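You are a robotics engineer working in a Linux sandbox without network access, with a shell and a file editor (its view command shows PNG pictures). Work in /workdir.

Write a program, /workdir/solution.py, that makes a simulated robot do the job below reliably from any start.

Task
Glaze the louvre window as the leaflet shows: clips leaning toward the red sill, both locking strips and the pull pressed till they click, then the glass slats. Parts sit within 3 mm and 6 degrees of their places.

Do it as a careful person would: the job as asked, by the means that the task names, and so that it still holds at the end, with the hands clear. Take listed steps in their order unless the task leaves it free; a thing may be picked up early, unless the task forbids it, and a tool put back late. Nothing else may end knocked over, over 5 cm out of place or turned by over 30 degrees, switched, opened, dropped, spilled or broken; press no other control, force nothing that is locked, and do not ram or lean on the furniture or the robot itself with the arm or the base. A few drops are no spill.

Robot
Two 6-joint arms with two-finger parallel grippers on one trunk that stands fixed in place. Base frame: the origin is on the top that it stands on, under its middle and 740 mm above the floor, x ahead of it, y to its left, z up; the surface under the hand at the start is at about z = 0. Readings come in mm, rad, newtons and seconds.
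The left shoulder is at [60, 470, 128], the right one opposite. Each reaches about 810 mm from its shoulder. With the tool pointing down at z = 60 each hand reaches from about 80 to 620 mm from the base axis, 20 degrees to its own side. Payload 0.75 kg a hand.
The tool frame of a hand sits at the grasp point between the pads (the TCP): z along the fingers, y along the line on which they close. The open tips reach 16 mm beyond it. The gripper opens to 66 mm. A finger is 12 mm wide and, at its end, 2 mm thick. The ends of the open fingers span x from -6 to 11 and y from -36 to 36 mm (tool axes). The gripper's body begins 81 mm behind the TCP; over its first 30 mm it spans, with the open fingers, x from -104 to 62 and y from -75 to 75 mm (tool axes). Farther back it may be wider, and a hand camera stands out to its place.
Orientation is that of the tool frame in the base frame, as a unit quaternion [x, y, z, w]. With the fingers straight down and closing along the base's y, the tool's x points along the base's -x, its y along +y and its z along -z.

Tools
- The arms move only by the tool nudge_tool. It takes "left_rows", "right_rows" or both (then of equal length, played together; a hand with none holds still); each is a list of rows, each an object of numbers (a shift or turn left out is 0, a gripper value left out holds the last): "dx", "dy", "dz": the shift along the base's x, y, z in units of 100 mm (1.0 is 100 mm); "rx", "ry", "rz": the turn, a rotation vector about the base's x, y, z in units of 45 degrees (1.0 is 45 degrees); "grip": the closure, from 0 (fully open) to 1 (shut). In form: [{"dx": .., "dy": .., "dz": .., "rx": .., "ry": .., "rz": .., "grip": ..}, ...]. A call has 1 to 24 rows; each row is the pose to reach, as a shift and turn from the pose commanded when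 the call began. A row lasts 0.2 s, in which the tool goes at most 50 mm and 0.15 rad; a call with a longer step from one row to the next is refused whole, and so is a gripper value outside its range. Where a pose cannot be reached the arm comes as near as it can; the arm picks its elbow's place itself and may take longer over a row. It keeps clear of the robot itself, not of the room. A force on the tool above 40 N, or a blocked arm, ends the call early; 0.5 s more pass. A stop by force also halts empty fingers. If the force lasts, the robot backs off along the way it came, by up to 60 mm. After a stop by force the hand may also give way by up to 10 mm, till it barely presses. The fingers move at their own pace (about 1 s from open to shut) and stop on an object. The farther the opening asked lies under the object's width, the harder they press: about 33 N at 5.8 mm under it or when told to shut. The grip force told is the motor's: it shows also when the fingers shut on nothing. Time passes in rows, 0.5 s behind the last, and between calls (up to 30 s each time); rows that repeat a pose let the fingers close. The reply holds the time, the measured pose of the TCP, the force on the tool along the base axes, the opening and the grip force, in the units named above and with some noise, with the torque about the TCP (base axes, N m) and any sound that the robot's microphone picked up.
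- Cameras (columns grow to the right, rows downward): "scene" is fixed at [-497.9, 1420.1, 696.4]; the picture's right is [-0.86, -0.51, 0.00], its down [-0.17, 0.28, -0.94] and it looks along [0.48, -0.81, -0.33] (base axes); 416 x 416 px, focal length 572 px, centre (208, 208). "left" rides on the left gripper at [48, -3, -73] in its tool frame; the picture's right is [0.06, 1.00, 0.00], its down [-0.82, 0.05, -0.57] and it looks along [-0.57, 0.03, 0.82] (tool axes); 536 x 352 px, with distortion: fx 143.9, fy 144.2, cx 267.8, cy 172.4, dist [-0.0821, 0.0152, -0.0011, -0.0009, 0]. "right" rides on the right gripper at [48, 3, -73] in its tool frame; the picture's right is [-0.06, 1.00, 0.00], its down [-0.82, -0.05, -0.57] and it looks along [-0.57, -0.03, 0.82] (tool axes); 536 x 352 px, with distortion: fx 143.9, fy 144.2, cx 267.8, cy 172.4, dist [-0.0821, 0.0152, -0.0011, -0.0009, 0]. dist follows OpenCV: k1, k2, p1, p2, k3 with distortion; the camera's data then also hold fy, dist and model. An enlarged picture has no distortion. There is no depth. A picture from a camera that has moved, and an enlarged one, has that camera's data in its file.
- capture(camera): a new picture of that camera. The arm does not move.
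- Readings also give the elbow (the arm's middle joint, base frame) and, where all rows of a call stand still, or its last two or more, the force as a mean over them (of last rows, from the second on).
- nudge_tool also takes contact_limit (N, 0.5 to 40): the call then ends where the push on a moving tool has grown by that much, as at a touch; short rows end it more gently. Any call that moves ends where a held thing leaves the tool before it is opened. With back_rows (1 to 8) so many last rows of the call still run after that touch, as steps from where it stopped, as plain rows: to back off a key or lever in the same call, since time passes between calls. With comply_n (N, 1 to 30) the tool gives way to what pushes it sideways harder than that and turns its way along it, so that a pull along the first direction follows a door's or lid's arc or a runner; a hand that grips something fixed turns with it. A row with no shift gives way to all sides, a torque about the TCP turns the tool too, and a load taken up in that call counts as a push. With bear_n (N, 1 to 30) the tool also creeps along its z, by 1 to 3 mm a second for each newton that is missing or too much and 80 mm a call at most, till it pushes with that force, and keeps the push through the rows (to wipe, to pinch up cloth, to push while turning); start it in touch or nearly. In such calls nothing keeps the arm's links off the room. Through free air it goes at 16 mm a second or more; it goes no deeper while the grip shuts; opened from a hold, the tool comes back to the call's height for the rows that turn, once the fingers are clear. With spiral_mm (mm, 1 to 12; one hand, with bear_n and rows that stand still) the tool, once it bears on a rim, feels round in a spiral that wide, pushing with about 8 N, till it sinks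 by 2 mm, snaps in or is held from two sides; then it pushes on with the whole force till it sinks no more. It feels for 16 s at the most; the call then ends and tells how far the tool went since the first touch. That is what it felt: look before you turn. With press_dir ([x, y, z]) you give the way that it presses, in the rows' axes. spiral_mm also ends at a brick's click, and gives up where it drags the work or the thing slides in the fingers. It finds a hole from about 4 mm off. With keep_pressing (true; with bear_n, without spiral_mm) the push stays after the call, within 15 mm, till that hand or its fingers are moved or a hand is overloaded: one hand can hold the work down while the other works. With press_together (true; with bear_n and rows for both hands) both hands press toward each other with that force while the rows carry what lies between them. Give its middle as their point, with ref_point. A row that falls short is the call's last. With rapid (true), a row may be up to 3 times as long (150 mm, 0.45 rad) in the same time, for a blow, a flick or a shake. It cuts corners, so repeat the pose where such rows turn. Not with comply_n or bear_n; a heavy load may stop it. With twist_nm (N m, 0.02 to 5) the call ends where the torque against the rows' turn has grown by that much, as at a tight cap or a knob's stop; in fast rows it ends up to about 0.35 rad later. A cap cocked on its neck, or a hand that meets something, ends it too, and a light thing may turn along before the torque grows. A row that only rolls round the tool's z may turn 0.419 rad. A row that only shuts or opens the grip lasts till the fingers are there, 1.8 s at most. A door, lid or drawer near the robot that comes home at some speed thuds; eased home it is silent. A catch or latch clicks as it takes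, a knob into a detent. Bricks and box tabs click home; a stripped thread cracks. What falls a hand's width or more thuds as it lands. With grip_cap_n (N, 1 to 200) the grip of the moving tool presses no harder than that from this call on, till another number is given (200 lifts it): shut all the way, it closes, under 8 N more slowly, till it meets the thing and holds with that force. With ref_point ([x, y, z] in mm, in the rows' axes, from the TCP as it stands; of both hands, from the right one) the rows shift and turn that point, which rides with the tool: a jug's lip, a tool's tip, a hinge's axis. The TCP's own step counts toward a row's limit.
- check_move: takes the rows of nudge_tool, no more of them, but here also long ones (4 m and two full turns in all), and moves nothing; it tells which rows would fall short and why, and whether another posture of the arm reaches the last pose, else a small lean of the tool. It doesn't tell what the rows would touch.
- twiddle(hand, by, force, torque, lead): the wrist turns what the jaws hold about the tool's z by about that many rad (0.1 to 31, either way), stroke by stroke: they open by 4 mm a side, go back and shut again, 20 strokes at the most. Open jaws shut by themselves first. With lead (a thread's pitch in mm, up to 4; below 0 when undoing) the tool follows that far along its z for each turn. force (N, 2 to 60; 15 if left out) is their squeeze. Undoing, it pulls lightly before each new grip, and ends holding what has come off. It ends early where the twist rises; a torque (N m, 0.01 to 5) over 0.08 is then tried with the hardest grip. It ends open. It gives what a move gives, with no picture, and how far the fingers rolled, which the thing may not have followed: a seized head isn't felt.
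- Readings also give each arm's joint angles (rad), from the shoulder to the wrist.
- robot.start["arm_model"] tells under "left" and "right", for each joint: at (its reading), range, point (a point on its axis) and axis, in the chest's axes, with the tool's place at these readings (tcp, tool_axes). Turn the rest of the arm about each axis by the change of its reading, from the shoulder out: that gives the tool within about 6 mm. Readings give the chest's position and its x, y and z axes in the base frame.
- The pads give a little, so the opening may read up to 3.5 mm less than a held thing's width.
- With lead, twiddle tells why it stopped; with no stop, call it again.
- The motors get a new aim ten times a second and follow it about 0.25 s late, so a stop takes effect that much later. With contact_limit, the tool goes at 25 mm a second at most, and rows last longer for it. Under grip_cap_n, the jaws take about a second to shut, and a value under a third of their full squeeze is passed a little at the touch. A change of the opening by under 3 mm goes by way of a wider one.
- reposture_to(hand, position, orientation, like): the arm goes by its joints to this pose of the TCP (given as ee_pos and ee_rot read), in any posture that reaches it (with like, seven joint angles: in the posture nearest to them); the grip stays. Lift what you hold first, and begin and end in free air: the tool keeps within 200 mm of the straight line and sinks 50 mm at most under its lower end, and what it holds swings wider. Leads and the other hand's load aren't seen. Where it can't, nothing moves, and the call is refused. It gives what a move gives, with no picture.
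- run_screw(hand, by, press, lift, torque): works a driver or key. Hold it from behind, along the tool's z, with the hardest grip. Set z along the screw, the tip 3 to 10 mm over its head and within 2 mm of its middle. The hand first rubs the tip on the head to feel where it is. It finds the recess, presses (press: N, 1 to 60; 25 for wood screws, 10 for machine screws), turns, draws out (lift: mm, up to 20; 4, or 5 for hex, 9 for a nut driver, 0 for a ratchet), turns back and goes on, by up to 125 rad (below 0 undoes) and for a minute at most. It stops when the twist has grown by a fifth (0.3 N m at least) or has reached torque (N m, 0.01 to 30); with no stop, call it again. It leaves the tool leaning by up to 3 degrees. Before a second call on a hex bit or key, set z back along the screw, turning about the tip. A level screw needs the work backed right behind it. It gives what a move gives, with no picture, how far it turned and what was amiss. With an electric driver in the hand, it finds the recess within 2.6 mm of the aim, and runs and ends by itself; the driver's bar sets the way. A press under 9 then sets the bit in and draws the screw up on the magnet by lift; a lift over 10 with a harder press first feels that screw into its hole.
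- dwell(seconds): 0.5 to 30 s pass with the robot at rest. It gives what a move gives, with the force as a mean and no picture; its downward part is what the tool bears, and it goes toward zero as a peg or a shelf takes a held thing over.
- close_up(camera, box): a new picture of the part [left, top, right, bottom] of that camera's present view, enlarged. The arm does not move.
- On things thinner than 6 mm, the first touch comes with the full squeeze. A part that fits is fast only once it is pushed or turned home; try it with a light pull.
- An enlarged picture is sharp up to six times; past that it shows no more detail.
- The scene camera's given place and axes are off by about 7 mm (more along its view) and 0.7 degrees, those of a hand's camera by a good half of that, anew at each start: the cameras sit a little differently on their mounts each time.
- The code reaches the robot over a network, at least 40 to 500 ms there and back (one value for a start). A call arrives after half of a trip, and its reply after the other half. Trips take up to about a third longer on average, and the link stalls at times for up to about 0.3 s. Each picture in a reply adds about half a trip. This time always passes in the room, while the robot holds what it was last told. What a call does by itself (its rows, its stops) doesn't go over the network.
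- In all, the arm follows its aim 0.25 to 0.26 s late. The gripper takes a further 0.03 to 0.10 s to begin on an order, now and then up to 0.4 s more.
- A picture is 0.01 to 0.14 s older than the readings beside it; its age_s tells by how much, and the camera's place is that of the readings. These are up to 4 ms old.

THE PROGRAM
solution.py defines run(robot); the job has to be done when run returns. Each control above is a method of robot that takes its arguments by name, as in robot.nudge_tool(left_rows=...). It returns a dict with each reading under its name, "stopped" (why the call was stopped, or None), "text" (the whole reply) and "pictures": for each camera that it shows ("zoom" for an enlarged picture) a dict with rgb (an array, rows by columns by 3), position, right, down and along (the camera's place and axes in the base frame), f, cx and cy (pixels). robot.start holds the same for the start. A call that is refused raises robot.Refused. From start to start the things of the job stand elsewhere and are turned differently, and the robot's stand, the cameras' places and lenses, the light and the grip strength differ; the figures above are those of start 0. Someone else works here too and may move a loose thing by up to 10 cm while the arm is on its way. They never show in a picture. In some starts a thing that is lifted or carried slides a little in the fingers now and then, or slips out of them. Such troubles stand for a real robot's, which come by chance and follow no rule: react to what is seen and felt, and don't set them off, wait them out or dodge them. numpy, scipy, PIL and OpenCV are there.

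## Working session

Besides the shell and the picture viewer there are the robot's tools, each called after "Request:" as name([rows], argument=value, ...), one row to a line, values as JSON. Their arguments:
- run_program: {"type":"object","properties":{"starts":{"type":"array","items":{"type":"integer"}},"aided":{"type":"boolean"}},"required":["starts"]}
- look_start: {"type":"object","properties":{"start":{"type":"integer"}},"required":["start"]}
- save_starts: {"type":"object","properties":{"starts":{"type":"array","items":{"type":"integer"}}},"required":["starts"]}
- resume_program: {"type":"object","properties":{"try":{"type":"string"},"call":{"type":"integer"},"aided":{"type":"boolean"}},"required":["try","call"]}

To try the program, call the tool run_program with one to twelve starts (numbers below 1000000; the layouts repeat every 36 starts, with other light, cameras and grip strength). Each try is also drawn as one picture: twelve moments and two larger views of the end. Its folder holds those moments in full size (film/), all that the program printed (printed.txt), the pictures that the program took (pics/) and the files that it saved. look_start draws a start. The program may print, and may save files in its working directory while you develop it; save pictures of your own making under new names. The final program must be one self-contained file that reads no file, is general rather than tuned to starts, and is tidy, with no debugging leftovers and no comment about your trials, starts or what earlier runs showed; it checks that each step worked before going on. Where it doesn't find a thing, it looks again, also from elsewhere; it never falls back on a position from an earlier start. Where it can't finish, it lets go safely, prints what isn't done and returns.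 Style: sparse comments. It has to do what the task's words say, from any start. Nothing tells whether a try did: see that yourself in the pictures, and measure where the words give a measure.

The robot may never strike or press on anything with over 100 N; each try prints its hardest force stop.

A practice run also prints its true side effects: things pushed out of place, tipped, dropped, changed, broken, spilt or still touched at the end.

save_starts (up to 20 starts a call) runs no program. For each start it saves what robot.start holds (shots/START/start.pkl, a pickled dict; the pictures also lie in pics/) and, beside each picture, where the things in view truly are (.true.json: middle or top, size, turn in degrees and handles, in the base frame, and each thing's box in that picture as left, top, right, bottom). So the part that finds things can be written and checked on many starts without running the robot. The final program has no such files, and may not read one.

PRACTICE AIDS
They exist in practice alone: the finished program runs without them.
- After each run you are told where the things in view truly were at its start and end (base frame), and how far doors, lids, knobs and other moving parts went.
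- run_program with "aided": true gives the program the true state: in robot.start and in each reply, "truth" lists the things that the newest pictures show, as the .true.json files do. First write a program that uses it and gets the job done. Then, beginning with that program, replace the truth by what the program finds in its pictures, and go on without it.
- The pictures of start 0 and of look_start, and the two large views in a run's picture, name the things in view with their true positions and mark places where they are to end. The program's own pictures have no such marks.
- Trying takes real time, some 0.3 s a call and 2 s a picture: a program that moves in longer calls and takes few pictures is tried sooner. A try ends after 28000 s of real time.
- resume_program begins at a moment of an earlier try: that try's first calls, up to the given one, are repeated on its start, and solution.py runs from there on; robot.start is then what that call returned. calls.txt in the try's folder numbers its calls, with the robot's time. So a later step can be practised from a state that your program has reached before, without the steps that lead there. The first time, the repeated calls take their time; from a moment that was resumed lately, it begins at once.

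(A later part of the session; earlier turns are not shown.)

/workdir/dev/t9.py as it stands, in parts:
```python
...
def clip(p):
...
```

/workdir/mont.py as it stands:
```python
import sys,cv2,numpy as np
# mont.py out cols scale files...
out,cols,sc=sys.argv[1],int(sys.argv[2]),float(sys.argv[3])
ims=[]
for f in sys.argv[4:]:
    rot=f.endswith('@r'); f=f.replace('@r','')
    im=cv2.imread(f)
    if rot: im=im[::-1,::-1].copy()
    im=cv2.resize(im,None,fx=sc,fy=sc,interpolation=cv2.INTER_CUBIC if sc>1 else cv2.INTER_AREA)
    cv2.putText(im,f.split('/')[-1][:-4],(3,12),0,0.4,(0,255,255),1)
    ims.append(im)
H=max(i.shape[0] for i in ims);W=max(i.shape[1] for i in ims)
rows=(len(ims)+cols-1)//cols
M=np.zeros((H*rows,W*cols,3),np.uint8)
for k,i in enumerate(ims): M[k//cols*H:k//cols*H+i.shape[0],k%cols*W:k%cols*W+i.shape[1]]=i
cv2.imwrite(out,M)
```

Request:
run_program(starts=[0,1,5,6,8,15,18,19,21,27,29,34])

```text
start 0: the program ran to its end; ended at 55 s after 46 calls; force stops 0; side effects: none; picture: runs/012_start0/film.png
truly, at the start (base frame, mm): louvre window frame middle [398.0, 3.0, 20.0], turned -96.0 degrees; slat clip middle [101.0, -136.0, 11.0], turned 156.0 degrees; slat clip middle [365.0, -355.0, 16.0], turned -100.0 degrees; slat clip middle [540.0, -361.0, 11.0], turned 109.0 degrees; slat clip middle [153.0, -221.0, 11.0], turned -42.0 degrees; slat clip middle [263.0, -300.0, 13.0], turned -90.0 degrees; slat clip middle [610.0, -281.0, 11.0], turned 90.0 degrees; glass slat middle [255.0, 315.0, 51.0], turned -90.0 degrees; glass slat middle [315.0, 315.0, 51.0], turned -90.0 degrees; glass slat middle [375.0, 315.0, 51.0], turned -90.0 degrees; locking strip middle [355.0, -208.0, 16.0], turned -90.0 degrees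; locking strip middle [503.0, -496.0, 10.0], turned -92.0 degrees; brass pull middle [355.0, -257.0, 18.0], turned 30.0 degrees; leaflet middle [671.0, 47.0, 133.0], turned -90.0 degrees
truly, at the end (base frame, mm): louvre window frame middle [398.0, 3.0, 20.0], turned -96.0 degrees; slat clip middle [101.0, -136.0, 11.0], turned 156.0 degrees; slat clip middle [365.0, -355.0, 16.0], turned -100.0 degrees; slat clip middle [540.0, -361.0, 11.0], turned 109.0 degrees; slat clip middle [153.0, -221.0, 11.0], turned -42.0 degrees; slat clip middle [263.0, -300.0, 13.0], turned -90.0 degrees; slat clip middle [610.0, -281.0, 11.0], turned 90.0 degrees; glass slat middle [255.0, 315.0, 51.0], turned -90.0 degrees; glass slat middle [315.0, 315.0, 51.0], turned -90.0 degrees; glass slat middle [375.0, 315.0, 51.0], turned -90.0 degrees; locking strip middle [355.0, -208.0, 16.0], turned -90.0 degrees; locking strip middle [503.0, -496.0, 10.0], turned -92.0 degrees; brass pull middle [355.0, -257.0, 18.0], turned 30.0 degrees; leaflet middle [671.0, 47.0, 133.0], turned -90.0 degrees
(200, 40, 300, 140) (351, 536, 3) 458.6 329.2 454.3
(200, -20, 350, 80) -20 is not a number from 0 to 352
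(260, 60, 280, 160) (351, 536, 3) 480.2 259.8 392.2
(250, 100, 290, 126) (351, 536, 3) 1775.7 239.2 918.1
1193

start 1: the program ran to its end; ended at 58 s after 42 calls; force stops 0; side effects: none; picture: runs/012_start1/film.png
truly, at the start (base frame, mm): louvre window frame middle [278.0, 143.0, 20.0], turned -89.0 degrees; slat clip middle [60.0, -332.0, 11.0], turned -72.0 degrees; slat clip middle [493.0, -221.0, 11.0], turned 92.0 degrees; slat clip middle [322.0, -196.0, 27.0], turned 108.0 degrees; slat clip middle [547.0, -296.0, 11.0], turned 96.0 degrees; slat clip middle [69.0, -206.0, 11.0], turned 69.0 degrees; slat clip middle [270.0, -409.0, 11.0], turned -73.0 degrees; glass slat middle [205.0, 465.0, 51.0], turned -90.0 degrees; glass slat middle [265.0, 465.0, 51.0], turned -90.0 degrees; glass slat middle [325.0, 465.0, 51.0], turned -90.0 degrees; locking strip middle [305.0, -58.0, 16.0], turned -90.0 degrees; locking strip middle [305.0, -112.0, 16.0], turned -90.0 degrees; brass pull middle [469.0, 16.0, 18.0], turned -87.0 degrees; leaflet middle [626.0, 172.0, 133.0], turned -90.0 degrees
truly, at the end (base frame, mm): louvre window frame middle [278.0, 143.0, 20.0], turned -89.0 degrees; slat clip middle [60.0, -332.0, 11.0], turned -72.0 degrees; slat clip middle [493.0, -221.0, 11.0], turned 92.0 degrees; slat clip middle [322.0, -196.0, 27.0], turned 108.0 degrees; slat clip middle [547.0, -296.0, 11.0], turned 96.0 degrees; slat clip middle [69.0, -206.0, 11.0], turned 69.0 degrees; slat clip middle [270.0, -409.0, 11.0], turned -73.0 degrees; glass slat middle [205.0, 465.0, 51.0], turned -90.0 degrees; glass slat middle [265.0, 465.0, 51.0], turned -90.0 degrees; glass slat middle [325.0, 465.0, 51.0], turned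 -90.0 degrees; locking strip middle [305.0, -58.0, 16.0], turned -90.0 degrees; locking strip middle [305.0, -112.0, 16.0], turned -90.0 degrees; brass pull middle [469.0, 16.0, 18.0], turned -87.0 degrees

start 5: the program ran to its end; ended at 69 s after 42 calls; force stops 0; side effects: none; picture: runs/012_start5/film.png
truly, at the start (base frame, mm): louvre window frame middle [370.0, 151.0, 20.0], turned 87.0 degrees; slat clip middle [494.0, -189.0, 13.0], turned -6.0 degrees; slat clip middle [466.0, -242.0, 13.0], turned -155.0 degrees; slat clip middle [141.0, -245.0, 11.0], turned -38.0 degrees; slat clip middle [65.0, -322.0, 11.0], turned -87.0 degrees; slat clip middle [128.0, -128.0, 11.0], turned 33.0 degrees; slat clip middle [205.0, -253.0, 14.0], turned -50.0 degrees; glass slat middle [205.0, 465.0, 51.0], turned -90.0 degrees; glass slat middle [265.0, 465.0, 51.0], turned -90.0 degrees; glass slat middle [325.0, 465.0, 51.0], turned -90.0 degrees; locking strip middle [305.0, -58.0, 16.0], turned -90.0 degrees; locking strip middle [400.0, -108.0, 16.0], turned -88.0 degrees; brass pull middle [340.0, -356.0, 18.0], turned 57.0 degrees; leaflet middle [641.0, 159.0, 133.0], turned -89.0 degrees
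truly, at the end (base frame, mm): louvre window frame middle [370.0, 151.0, 20.0], turned 87.0 degrees; slat clip middle [494.0, -189.0, 13.0], turned -6.0 degrees; slat clip middle [466.0, -242.0, 13.0], turned -155.0 degrees; slat clip middle [141.0, -245.0, 11.0], turned -38.0 degrees; slat clip middle [65.0, -322.0, 11.0], turned -87.0 degrees; slat clip middle [128.0, -128.0, 11.0], turned 33.0 degrees; slat clip middle [205.0, -253.0, 14.0], turned -50.0 degrees; glass slat middle [205.0, 465.0, 51.0], turned -90.0 degrees; glass slat middle [265.0, 465.0, 51.0], turned -90.0 degrees; glass slat middle [325.0, 465.0, 51.0], turned -90.0 degrees; locking strip middle [305.0, -58.0, 16.0], turned -90.0 degrees; locking strip middle [400.0, -108.0, 16.0], turned -88.0 degrees; brass pull middle [340.0, -356.0, 18.0], turned 57.0 degrees

start 6: the program ran to its end; ended at 61 s after 42 calls; force stops 0; side effects: none; picture: runs/012_start6/film.png
truly, at the start (base frame, mm): louvre window frame middle [356.0, 185.0, 20.0], turned 180.0 degrees; slat clip middle [211.0, -202.0, 12.0], turned -128.0 degrees; slat clip middle [160.0, -21.0, 11.0], turned -147.0 degrees; slat clip middle [425.0, 8.0, 29.0], turned 175.0 degrees; slat clip middle [201.0, -351.0, 11.0], turned -70.0 degrees; slat clip middle [357.0, -111.0, 13.0], turned -132.0 degrees; slat clip middle [129.0, -150.0, 11.0], turned 24.0 degrees; glass slat middle [255.0, 465.0, 51.0], turned -90.0 degrees; glass slat middle [315.0, 465.0, 51.0], turned -90.0 degrees; glass slat middle [375.0, 465.0, 51.0], turned -90.0 degrees; locking strip middle [355.0, -58.0, 16.0], turned -90.0 degrees; locking strip middle [592.0, -220.0, 10.0], turned 109.0 degrees; brass pull middle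 [459.0, -311.0, 18.0], turned -75.0 degrees; leaflet middle [659.0, 136.0, 133.0], turned -86.0 degrees
truly, at the end (base frame, mm): louvre window frame middle [356.0, 185.0, 20.0], turned 180.0 degrees; slat clip middle [211.0, -202.0, 12.0], turned -128.0 degrees; slat clip middle [160.0, -21.0, 11.0], turned -147.0 degrees; slat clip middle [425.0, 8.0, 29.0], turned 175.0 degrees; slat clip middle [201.0, -351.0, 11.0], turned -70.0 degrees; slat clip middle [357.0, -111.0, 13.0], turned -132.0 degrees; slat clip middle [129.0, -150.0, 11.0], turned 24.0 degrees; glass slat middle [255.0, 465.0, 51.0], turned -90.0 degrees; glass slat middle [315.0, 465.0, 51.0], turned -90.0 degrees; glass slat middle [375.0, 465.0, 51.0], turned -90.0 degrees; locking strip middle [355.0, -58.0, 16.0], turned -90.0 degrees; locking strip middle [592.0, -220.0, 10.0], turned 109.0 degrees; brass pull middle [459.0, -311.0, 18.0], turned -75.0 degrees

start 8: the program ran to its end; ended at 54 s after 42 calls; force stops 0; side effects: none; picture: runs/012_start8/film.png
truly, at the start (base frame, mm): louvre window frame middle [343.0, 99.0, 20.0], turned -91.0 degrees; slat clip middle [108.0, 58.0, 11.0], turned -99.0 degrees; slat clip middle [264.0, -316.0, 37.0], turned -61.0 degrees; slat clip middle [578.0, -279.0, 11.0], turned -22.0 degrees; slat clip middle [125.0, -214.0, 11.0], turned -96.0 degrees; slat clip middle [588.0, -189.0, 11.0], turned -49.0 degrees; slat clip middle [244.0, -386.0, 11.0], turned -135.0 degrees; glass slat middle [255.0, 415.0, 51.0], turned -90.0 degrees; glass slat middle [315.0, 415.0, 51.0], turned -90.0 degrees; glass slat middle [375.0, 415.0, 51.0], turned -90.0 degrees; locking strip middle [355.0, -108.0, 16.0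], turned -90.0 degrees; locking strip middle [355.0, -162.0, 16.0], turned -90.0 degrees; brass pull middle [520.0, -392.0, 18.0], turned -173.0 degrees; leaflet middle [685.0, 146.0, 133.0], turned -89.0 degrees
truly, at the end (base frame, mm): louvre window frame middle [343.0, 99.0, 20.0], turned -91.0 degrees; slat clip middle [108.0, 58.0, 11.0], turned -99.0 degrees; slat clip middle [264.0, -316.0, 37.0], turned -61.0 degrees; slat clip middle [578.0, -279.0, 11.0], turned -22.0 degrees; slat clip middle [125.0, -214.0, 11.0], turned -96.0 degrees; slat clip middle [588.0, -189.0, 11.0], turned -49.0 degrees; slat clip middle [244.0, -386.0, 11.0], turned -135.0 degrees; glass slat middle [255.0, 415.0, 51.0], turned -90.0 degrees; glass slat middle [315.0, 415.0, 51.0], turned -90.0 degrees; glass slat middle [375.0, 415.0, 51.0], turned -90.0 degrees; locking strip middle [355.0, -108.0, 16.0], turned -90.0 degrees; locking strip middle [355.0, -162.0, 16.0], turned -90.0 degrees; brass pull middle [520.0, -392.0, 18.0], turned -173.0 degrees

start 15: the program ran to its end; ended at 59 s after 42 calls; force stops 0; side effects: none; picture: runs/012_start15/film.png
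truly, at the start (base frame, mm): louvre window frame middle [289.0, 124.0, 20.0], turned -90.0 degrees; slat clip middle [562.0, -62.0, 11.0], turned 119.0 degrees; slat clip middle [86.0, -179.0, 11.0], turned -55.0 degrees; slat clip middle [486.0, -352.0, 11.0], turned -91.0 degrees; slat clip middle [44.0, -324.0, 11.0], turned -35.0 degrees; slat clip middle [464.0, -400.0, 11.0], turned -114.0 degrees; slat clip middle [212.0, -379.0, 11.0], turned -114.0 degrees; glass slat middle [255.0, 415.0, 51.0], turned -90.0 degrees; glass slat middle [315.0, 415.0, 51.0], turned -90.0 degrees; glass slat middle [375.0, 415.0, 51.0], turned -90.0 degrees; locking strip middle [311.0, -54.0, 10.0], turned 95.0 degrees; locking strip middle [355.0, -162.0, 16.0], turned -90.0 degrees; brass pull middle [536.0, -268.0, 18.0], turned -115.0 degrees; leaflet middle [640.0, 202.0, 133.0], turned -86.0 degrees
truly, at the end (base frame, mm): louvre window frame middle [289.0, 124.0, 20.0], turned -90.0 degrees; slat clip middle [562.0, -62.0, 11.0], turned 119.0 degrees; slat clip middle [86.0, -179.0, 11.0], turned -55.0 degrees; slat clip middle [486.0, -352.0, 11.0], turned -91.0 degrees; slat clip middle [44.0, -324.0, 11.0], turned -35.0 degrees; slat clip middle [464.0, -400.0, 11.0], turned -114.0 degrees; slat clip middle [212.0, -379.0, 11.0], turned -114.0 degrees; glass slat middle [255.0, 415.0, 51.0], turned -90.0 degrees; glass slat middle [315.0, 415.0, 51.0], turned -90.0 degrees; glass slat middle [375.0, 415.0, 51.0], turned -90.0 degrees; locking strip middle [311.0, -54.0, 10.0], turned 95.0 degrees; locking strip middle [355.0, -162.0, 16.0], turned -90.0 degrees; brass pull middle [536.0, -268.0, 18.0], turned -115.0 degrees

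start 18: the program ran to its end; ended at 61 s after 42 calls; force stops 0; side effects: none; picture: runs/012_start18/film.png
truly, at the start (base frame, mm): louvre window frame middle [264.0, 139.0, 20.0], turned 5.0 degrees; slat clip middle [64.0, -162.0, 11.0], turned -120.0 degrees; slat clip middle [567.0, -190.0, 11.0], turned 103.0 degrees; slat clip middle [166.0, -353.0, 11.0], turned -95.0 degrees; slat clip middle [418.0, -302.0, 11.0], turned -23.0 degrees; slat clip middle [140.0, -283.0, 12.0], turned 129.0 degrees; slat clip middle [347.0, -314.0, 13.0], turned 75.0 degrees; glass slat middle [205.0, 465.0, 51.0], turned -90.0 degrees; glass slat middle [265.0, 465.0, 51.0], turned -90.0 degrees; glass slat middle [325.0, 465.0, 51.0], turned -90.0 degrees; locking strip middle [305.0, -58.0, 16.0], turned -90.0 degrees; locking strip middle [305.0, -112.0, 16.0], turned -90.0 degrees; brass pull middle [508.0, -109.0, 18.0], turned 71.0 degrees; leaflet middle [624.0, 221.0, 133.0], turned -96.0 degrees
truly, at the end (base frame, mm): louvre window frame middle [264.0, 139.0, 20.0], turned 5.0 degrees; slat clip middle [64.0, -162.0, 11.0], turned -120.0 degrees; slat clip middle [567.0, -190.0, 11.0], turned 103.0 degrees; slat clip middle [166.0, -353.0, 11.0], turned -95.0 degrees; slat clip middle [418.0, -302.0, 11.0], turned -23.0 degrees; slat clip middle [140.0, -283.0, 12.0], turned 129.0 degrees; slat clip middle [347.0, -314.0, 13.0], turned 75.0 degrees; glass slat middle [205.0, 465.0, 51.0], turned -90.0 degrees; glass slat middle [265.0, 465.0, 51.0], turned -90.0 degrees; glass slat middle [325.0, 465.0, 51.0], turned -90.0 degrees; locking strip middle [305.0, -58.0, 16.0], turned -90.0 degrees; locking strip middle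 [305.0, -112.0, 16.0], turned -90.0 degrees; brass pull middle [508.0, -109.0, 18.0], turned 71.0 degrees

start 19: the program ran to its end; ended at 61 s after 42 calls; force stops 0; side effects: none; picture: runs/012_start19/film.png
truly, at the start (base frame, mm): louvre window frame middle [320.0, 172.0, 20.0], turned -88.0 degrees; slat clip middle [444.0, -226.0, 11.0], turned 9.0 degrees; slat clip middle [136.0, 29.0, 11.0], turned 94.0 degrees; slat clip middle [519.0, -266.0, 11.0], turned 8.0 degrees; slat clip middle [189.0, -42.0, 11.0], turned 158.0 degrees; slat clip middle [559.0, -143.0, 11.0], turned -158.0 degrees; slat clip middle [329.0, -397.0, 11.0], turned -73.0 degrees; glass slat middle [255.0, 465.0, 51.0], turned -90.0 degrees; glass slat middle [315.0, 465.0, 51.0], turned -90.0 degrees; glass slat middle [375.0, 465.0, 51.0], turned -90.0 degrees; locking strip middle [145.0, -312.0, 10.0], turned 72.0 degrees; locking strip middle [355.0, -112.0, 16.0], turned -90.0 degrees; brass pull middle [222.0, -213.0, 13.0], turned 134.0 degrees; leaflet middle [613.0, 141.0, 133.0], turned -95.0 degrees
truly, at the end (base frame, mm): louvre window frame middle [320.0, 172.0, 20.0], turned -88.0 degrees; slat clip middle [444.0, -226.0, 11.0], turned 9.0 degrees; slat clip middle [136.0, 29.0, 11.0], turned 94.0 degrees; slat clip middle [519.0, -266.0, 11.0], turned 8.0 degrees; slat clip middle [189.0, -42.0, 11.0], turned 158.0 degrees; slat clip middle [559.0, -143.0, 11.0], turned -158.0 degrees; slat clip middle [329.0, -397.0, 11.0], turned -73.0 degrees; glass slat middle [255.0, 465.0, 51.0], turned -90.0 degrees; glass slat middle [315.0, 465.0, 51.0], turned -90.0 degrees; glass slat middle [375.0, 465.0, 51.0], turned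 -90.0 degrees; locking strip middle [145.0, -312.0, 10.0], turned 72.0 degrees; locking strip middle [355.0, -112.0, 16.0], turned -90.0 degrees; brass pull middle [222.0, -213.0, 13.0], turned 134.0 degrees

start 21: the program ran to its end; ended at 54 s after 42 calls; force stops 0; side effects: none; picture: runs/012_start21/film.png
truly, at the start (base frame, mm): louvre window frame middle [379.0, 85.0, 20.0], turned -89.0 degrees; slat clip middle [562.0, -378.0, 11.0], turned 52.0 degrees; slat clip middle [86.0, -115.0, 11.0], turned -145.0 degrees; slat clip middle [475.0, -257.0, 11.0], turned -100.0 degrees; slat clip middle [348.0, -297.0, 24.0], turned -28.0 degrees; slat clip middle [351.0, -438.0, 11.0], turned -68.0 degrees; slat clip middle [281.0, -369.0, 13.0], turned 119.0 degrees; glass slat middle [255.0, 415.0, 51.0], turned -90.0 degrees; glass slat middle [315.0, 415.0, 51.0], turned -90.0 degrees; glass slat middle [375.0, 415.0, 51.0], turned -90.0 degrees; locking strip middle [355.0, -108.0, 16.0], turned -90.0 degrees; locking strip middle [355.0, -162.0, 16.0], turned -90.0 degrees; brass pull middle [602.0, -140.0, 18.0], turned 130.0 degrees; leaflet middle [667.0, 159.0, 133.0], turned -91.0 degrees
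truly, at the end (base frame, mm): louvre window frame middle [379.0, 85.0, 20.0], turned -89.0 degrees; slat clip middle [562.0, -378.0, 11.0], turned 52.0 degrees; slat clip middle [86.0, -115.0, 11.0], turned -145.0 degrees; slat clip middle [475.0, -257.0, 11.0], turned -100.0 degrees; slat clip middle [348.0, -297.0, 24.0], turned -28.0 degrees; slat clip middle [351.0, -438.0, 11.0], turned -68.0 degrees; slat clip middle [281.0, -369.0, 13.0], turned 119.0 degrees; glass slat middle [255.0, 415.0, 51.0], turned -90.0 degrees; glass slat middle [315.0, 415.0, 51.0], turned -90.0 degrees; glass slat middle [375.0, 415.0, 51.0], turned -90.0 degrees; locking strip middle [355.0, -108.0, 16.0], turned -90.0 degrees; locking strip middle [355.0, -162.0, 16.0], turned -90.0 degrees; brass pull middle [602.0, -140.0, 18.0], turned 130.0 degrees

start 27: the program ran to its end; ended at 57 s after 42 calls; force stops 0; side effects: none; picture: runs/012_start27/film.png
truly, at the start (base frame, mm): louvre window frame middle [353.0, 87.0, 20.0], turned -92.0 degrees; slat clip middle [425.0, -422.0, 11.0], turned 33.0 degrees; slat clip middle [541.0, -232.0, 11.0], turned -158.0 degrees; slat clip middle [495.0, -360.0, 11.0], turned -26.0 degrees; slat clip middle [225.0, -409.0, 11.0], turned -27.0 degrees; slat clip middle [38.0, -249.0, 11.0], turned -47.0 degrees; slat clip middle [278.0, -265.0, 14.0], turned -25.0 degrees; glass slat middle [255.0, 415.0, 51.0], turned -90.0 degrees; glass slat middle [315.0, 415.0, 51.0], turned -90.0 degrees; glass slat middle [375.0, 415.0, 51.0], turned -90.0 degrees; locking strip middle [355.0, -108.0, 16.0], turned -90.0 degrees; locking strip middle [355.0, -162.0, 16.0], turned -90.0 degrees; brass pull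 middle [395.0, -298.0, 21.0], turned -142.0 degrees; leaflet middle [665.0, 21.0, 133.0], turned -99.0 degrees
truly, at the end (base frame, mm): louvre window frame middle [353.0, 87.0, 20.0], turned -92.0 degrees; slat clip middle [425.0, -422.0, 11.0], turned 33.0 degrees; slat clip middle [541.0, -232.0, 11.0], turned -158.0 degrees; slat clip middle [495.0, -360.0, 11.0], turned -26.0 degrees; slat clip middle [225.0, -409.0, 11.0], turned -27.0 degrees; slat clip middle [38.0, -249.0, 11.0], turned -47.0 degrees; slat clip middle [278.0, -265.0, 14.0], turned -25.0 degrees; glass slat middle [255.0, 415.0, 51.0], turned -90.0 degrees; glass slat middle [315.0, 415.0, 51.0], turned -90.0 degrees; glass slat middle [375.0, 415.0, 51.0], turned -90.0 degrees; locking strip middle [355.0, -108.0, 16.0], turned -90.0 degrees; locking strip middle [355.0, -162.0, 16.0], turned -90.0 degrees; brass pull middle [395.0, -298.0, 21.0], turned -142.0 degrees; leaflet middle [665.0, 21.0, 133.0], turned -99.0 degrees

start 29: the program ran to its end; ended at 53 s after 42 calls; force stops 0; side effects: none; picture: runs/012_start29/film.png
truly, at the start (base frame, mm): louvre window frame middle [375.0, 101.0, 20.0], turned -96.0 degrees; slat clip middle [520.0, -122.0, 11.0], turned -161.0 degrees; slat clip middle [99.0, 22.0, 11.0], turned -25.0 degrees; slat clip middle [322.0, -428.0, 11.0], turned -101.0 degrees; slat clip middle [358.0, -104.0, 11.0], turned 97.0 degrees; slat clip middle [520.0, -286.0, 11.0], turned 156.0 degrees; slat clip middle [449.0, -203.0, 24.0], turned 175.0 degrees; glass slat middle [255.0, 415.0, 51.0], turned -90.0 degrees; glass slat middle [315.0, 415.0, 51.0], turned -90.0 degrees; glass slat middle [375.0, 415.0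, 51.0], turned -90.0 degrees; locking strip middle [97.0, -200.0, 10.0], turned -154.0 degrees; locking strip middle [355.0, -162.0, 16.0], turned -90.0 degrees; brass pull middle [580.0, -169.0, 18.0], turned 53.0 degrees; leaflet middle [670.0, 89.0, 133.0], turned -89.0 degrees
truly, at the end (base frame, mm): louvre window frame middle [375.0, 101.0, 20.0], turned -96.0 degrees; slat clip middle [520.0, -122.0, 11.0], turned -161.0 degrees; slat clip middle [99.0, 22.0, 11.0], turned -25.0 degrees; slat clip middle [322.0, -428.0, 11.0], turned -101.0 degrees; slat clip middle [358.0, -104.0, 11.0], turned 97.0 degrees; slat clip middle [520.0, -286.0, 11.0], turned 156.0 degrees; slat clip middle [449.0, -203.0, 24.0], turned 175.0 degrees; glass slat middle [255.0, 415.0, 51.0], turned -90.0 degrees; glass slat middle [315.0, 415.0, 51.0], turned -90.0 degrees; glass slat middle [375.0, 415.0, 51.0], turned -90.0 degrees; locking strip middle [97.0, -200.0, 10.0], turned -154.0 degrees; locking strip middle [355.0, -162.0, 16.0], turned -90.0 degrees; brass pull middle [580.0, -169.0, 18.0], turned 53.0 degrees

start 34: the program ran to its end; ended at 55 s after 42 calls; force stops 0; side effects: none; picture: runs/012_start34/film.png
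truly, at the start (base frame, mm): louvre window frame middle [331.0, 108.0, 20.0], turned -86.0 degrees; slat clip middle [81.0, -202.0, 11.0], turned -43.0 degrees; slat clip middle [343.0, -431.0, 11.0], turned 36.0 degrees; slat clip middle [87.0, -342.0, 11.0], turned 81.0 degrees; slat clip middle [533.0, -189.0, 15.0], turned -179.0 degrees; slat clip middle [363.0, -318.0, 16.0], turned 19.0 degrees; slat clip middle [558.0, -88.0, 11.0], turned 103.0 degrees; glass slat middle [255.0, 415.0, 51.0], turned -90.0 degrees; glass slat middle [315.0, 415.0, 51.0], turned -90.0 degrees; glass slat middle [375.0, 415.0, 51.0], turned -90.0 degrees; locking strip middle [355.0, -108.0, 16.0], turned -90.0 degrees; locking strip middle [355.0, -162.0, 16.0], turned -90.0 degrees; brass pull middle [529.0, -38.0, 18.0], turned -89.0 degrees; leaflet middle [692.0, 74.0, 133.0], turned -89.0 degrees
truly, at the end (base frame, mm): louvre window frame middle [331.0, 108.0, 20.0], turned -86.0 degrees; slat clip middle [81.0, -202.0, 11.0], turned -43.0 degrees; slat clip middle [343.0, -431.0, 11.0], turned 36.0 degrees; slat clip middle [87.0, -342.0, 11.0], turned 81.0 degrees; slat clip middle [533.0, -189.0, 15.0], turned -179.0 degrees; slat clip middle [363.0, -318.0, 16.0], turned 19.0 degrees; slat clip middle [558.0, -88.0, 11.0], turned 103.0 degrees; glass slat middle [255.0, 415.0, 51.0], turned -90.0 degrees; glass slat middle [315.0, 415.0, 51.0], turned -90.0 degrees; glass slat middle [375.0, 415.0, 51.0], turned -90.0 degrees; locking strip middle [355.0, -108.0, 16.0], turned -90.0 degrees; locking strip middle [355.0, -162.0, 16.0], turned -90.0 degrees; brass pull middle [529.0, -38.0, 18.0], turned -89.0 degrees
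```

```bash
cd /workdir; ls runs | tail -12; python3 mont.py v/a.png 3 1 $(ls runs/012_start6/pics/*zoom.png)
```

```text
012_start0
012_start1
012_start15
012_start18
012_start19
012_start21
012_start27
012_start29
012_start34
012_start5
012_start6
012_start8
```

View /workdir/v/a.png

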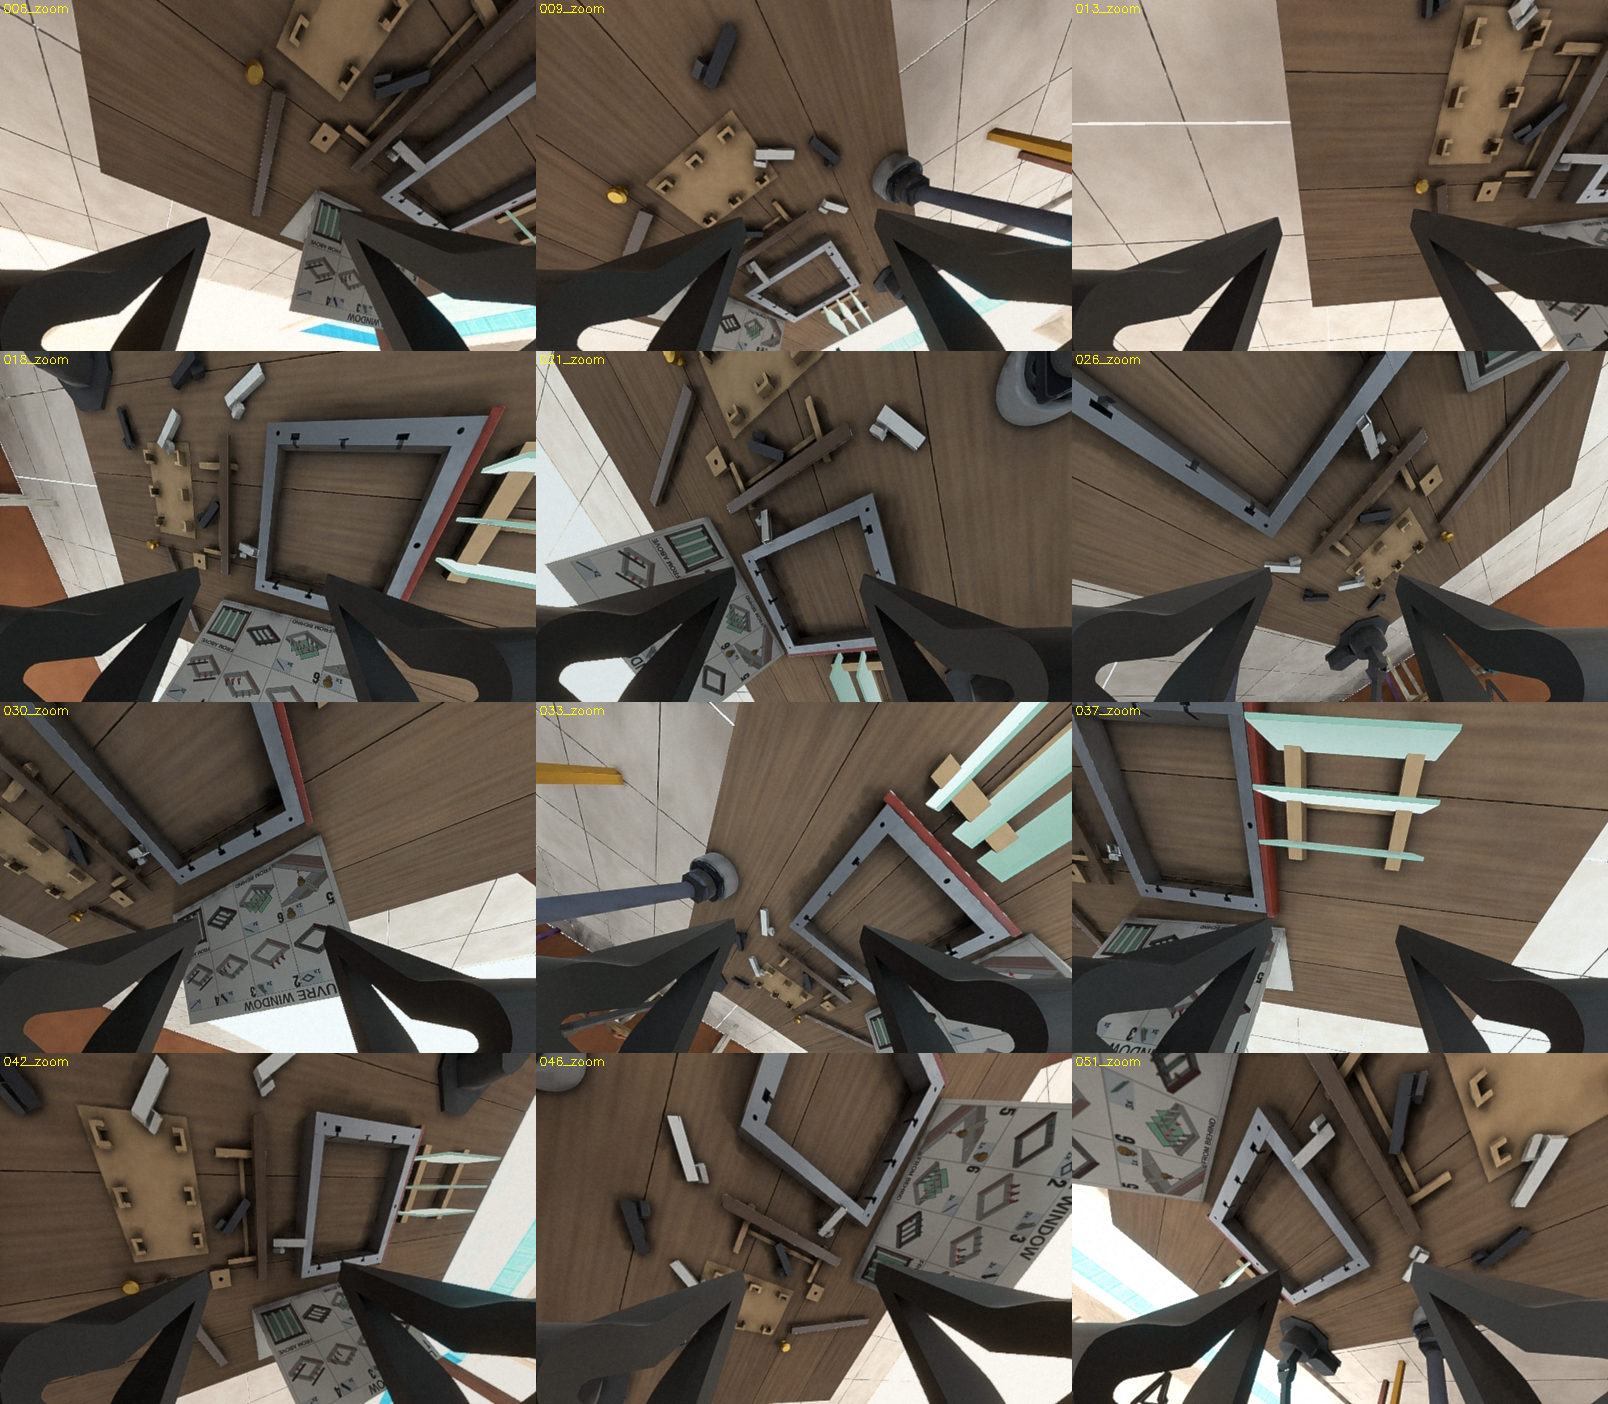

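```bash
cd /workdir
cat > dev/s1.py <<'E'
import sys; sys.path.insert(0,'/workdir')
import pickle,numpy as np,cv2
np.set_printoptions(precision=2,suppress=True,linewidth=170)
S=[0,1,5,6,8,15,18,19,21,27,29,34]
ims=[]
for s in S:
    log,st,sp=pickle.load(open(f'/workdir/runs/012_start{s}/log.pkl','rb'))
    for n in ('left','right'):
        P=[l[3]['rgb'][:200:3,::3].reshape(-1,3).astype(float) for l in log if l[0]==n]
        ms=[]
        for p in P:
            k=(p[:,0]>p[:,2]*1.15)&(p[:,0]<p[:,2]*2.3)&(p[:,1]<170)&(p[:,1]>30); ms.append(np.median(p[k],0))
        m=np.median(ms,0); print(s,n,m,np.log(m[0]/m[2]).round(2),np.array(ms)[:,1],end=' | ' if n=='left' else '\n')
    im=log[9][3]['rgb'].astype(np.float32); t=np.log(cv2.GaussianBlur(im,(0,0),1)+3)-np.log(m+3).astype(np.float32)
    if s in (0,5,19,29):
        a=t[...,2]-t[...,0]; b=t[...,1]-(t[...,0]+t[...,2])/2; l=t[...,1]
        f=lambda x:cv2.cvtColor(np.clip(x,0,255).astype(np.uint8),cv2.COLOR_GRAY2BGR)
        ims.append(np.hstack([log[9][3]['rgb'][...,::-1],f(100+a*250),f(128+b*900)])[:260])
cv2.imwrite('/workdir/v/a.png',np.vstack(ims))
E
python3 dev/s1.py
```

```text
0 left [111.  93.  77.] 0.37 [ 97.  85.  89.  82. 103. 112.] | 0 right [103.5  82.   65.5] 0.46 [65. 83. 82. 87. 82. 66.]
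1 left [98. 77. 64.] 0.43 [74. 66. 78. 76. 96. 92.] | 1 right [103.  83.  67.] 0.43 [77. 94. 90. 85. 75. 81.]
5 left [100.   82.   66.5] 0.41 [ 86.  68.  93.  71. 101.  78.] | 5 right [103.   80.5  64.5] 0.47 [76. 85. 85. 86. 73. 69.]
6 left [91.  76.5 63. ] 0.37 [76. 72. 77. 74. 90. 91.] | 6 right [90.5 72.5 57.5] 0.45 [67. 78. 84. 67. 68. 77.]
8 left [105.5  86.5  70.5] 0.4 [93. 84. 89. 81. 97. 83.] | 8 right [112.5  91.5  74.5] 0.41 [77. 94. 93. 96. 90. 85.]
15 left [103.5  84.   69. ] 0.41 [ 86.  79.  78.  82.  94. 102.] | 15 right [101.   80.5  64. ] 0.46 [72. 91. 91. 83. 78. 76.]
18 left [88.5 74.  61.5] 0.36 [74. 71. 79. 71. 74. 91.] | 18 right [103.   85.   69.5] 0.39 [72. 86. 95. 84. 75. 87.]
19 left [77. 64. 52.] 0.39 [64. 53. 64. 56. 67. 66.] | 19 right [97.5 79.  65. ] 0.41 [67. 82. 85. 72. 78. 80.]
21 left [100.  81.  66.] 0.42 [89. 82. 79. 70. 89. 80.] | 21 right [88.  72.5 60. ] 0.38 [66. 79. 80. 69. 76. 66.]
27 left [116.5  94.   75. ] 0.44 [ 95.  93.  88.  91.  97. 104.] | 27 right [96. 78. 64.] 0.41 [ 74.  87. 102.  81.  75.  68.]
29 left [100.5  81.5  66. ] 0.42 [91. 67. 75. 71. 94. 88.] | 29 right [95.5 78.5 63.5] 0.41 [76. 84. 87. 73. 81. 68.]
34 left [112.5  89.5  71. ] 0.46 [89. 84. 90. 81. 94. 92.] | 34 right [94.5 79.  65. ] 0.37 [63. 85. 87. 75. 83. 66.]
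```

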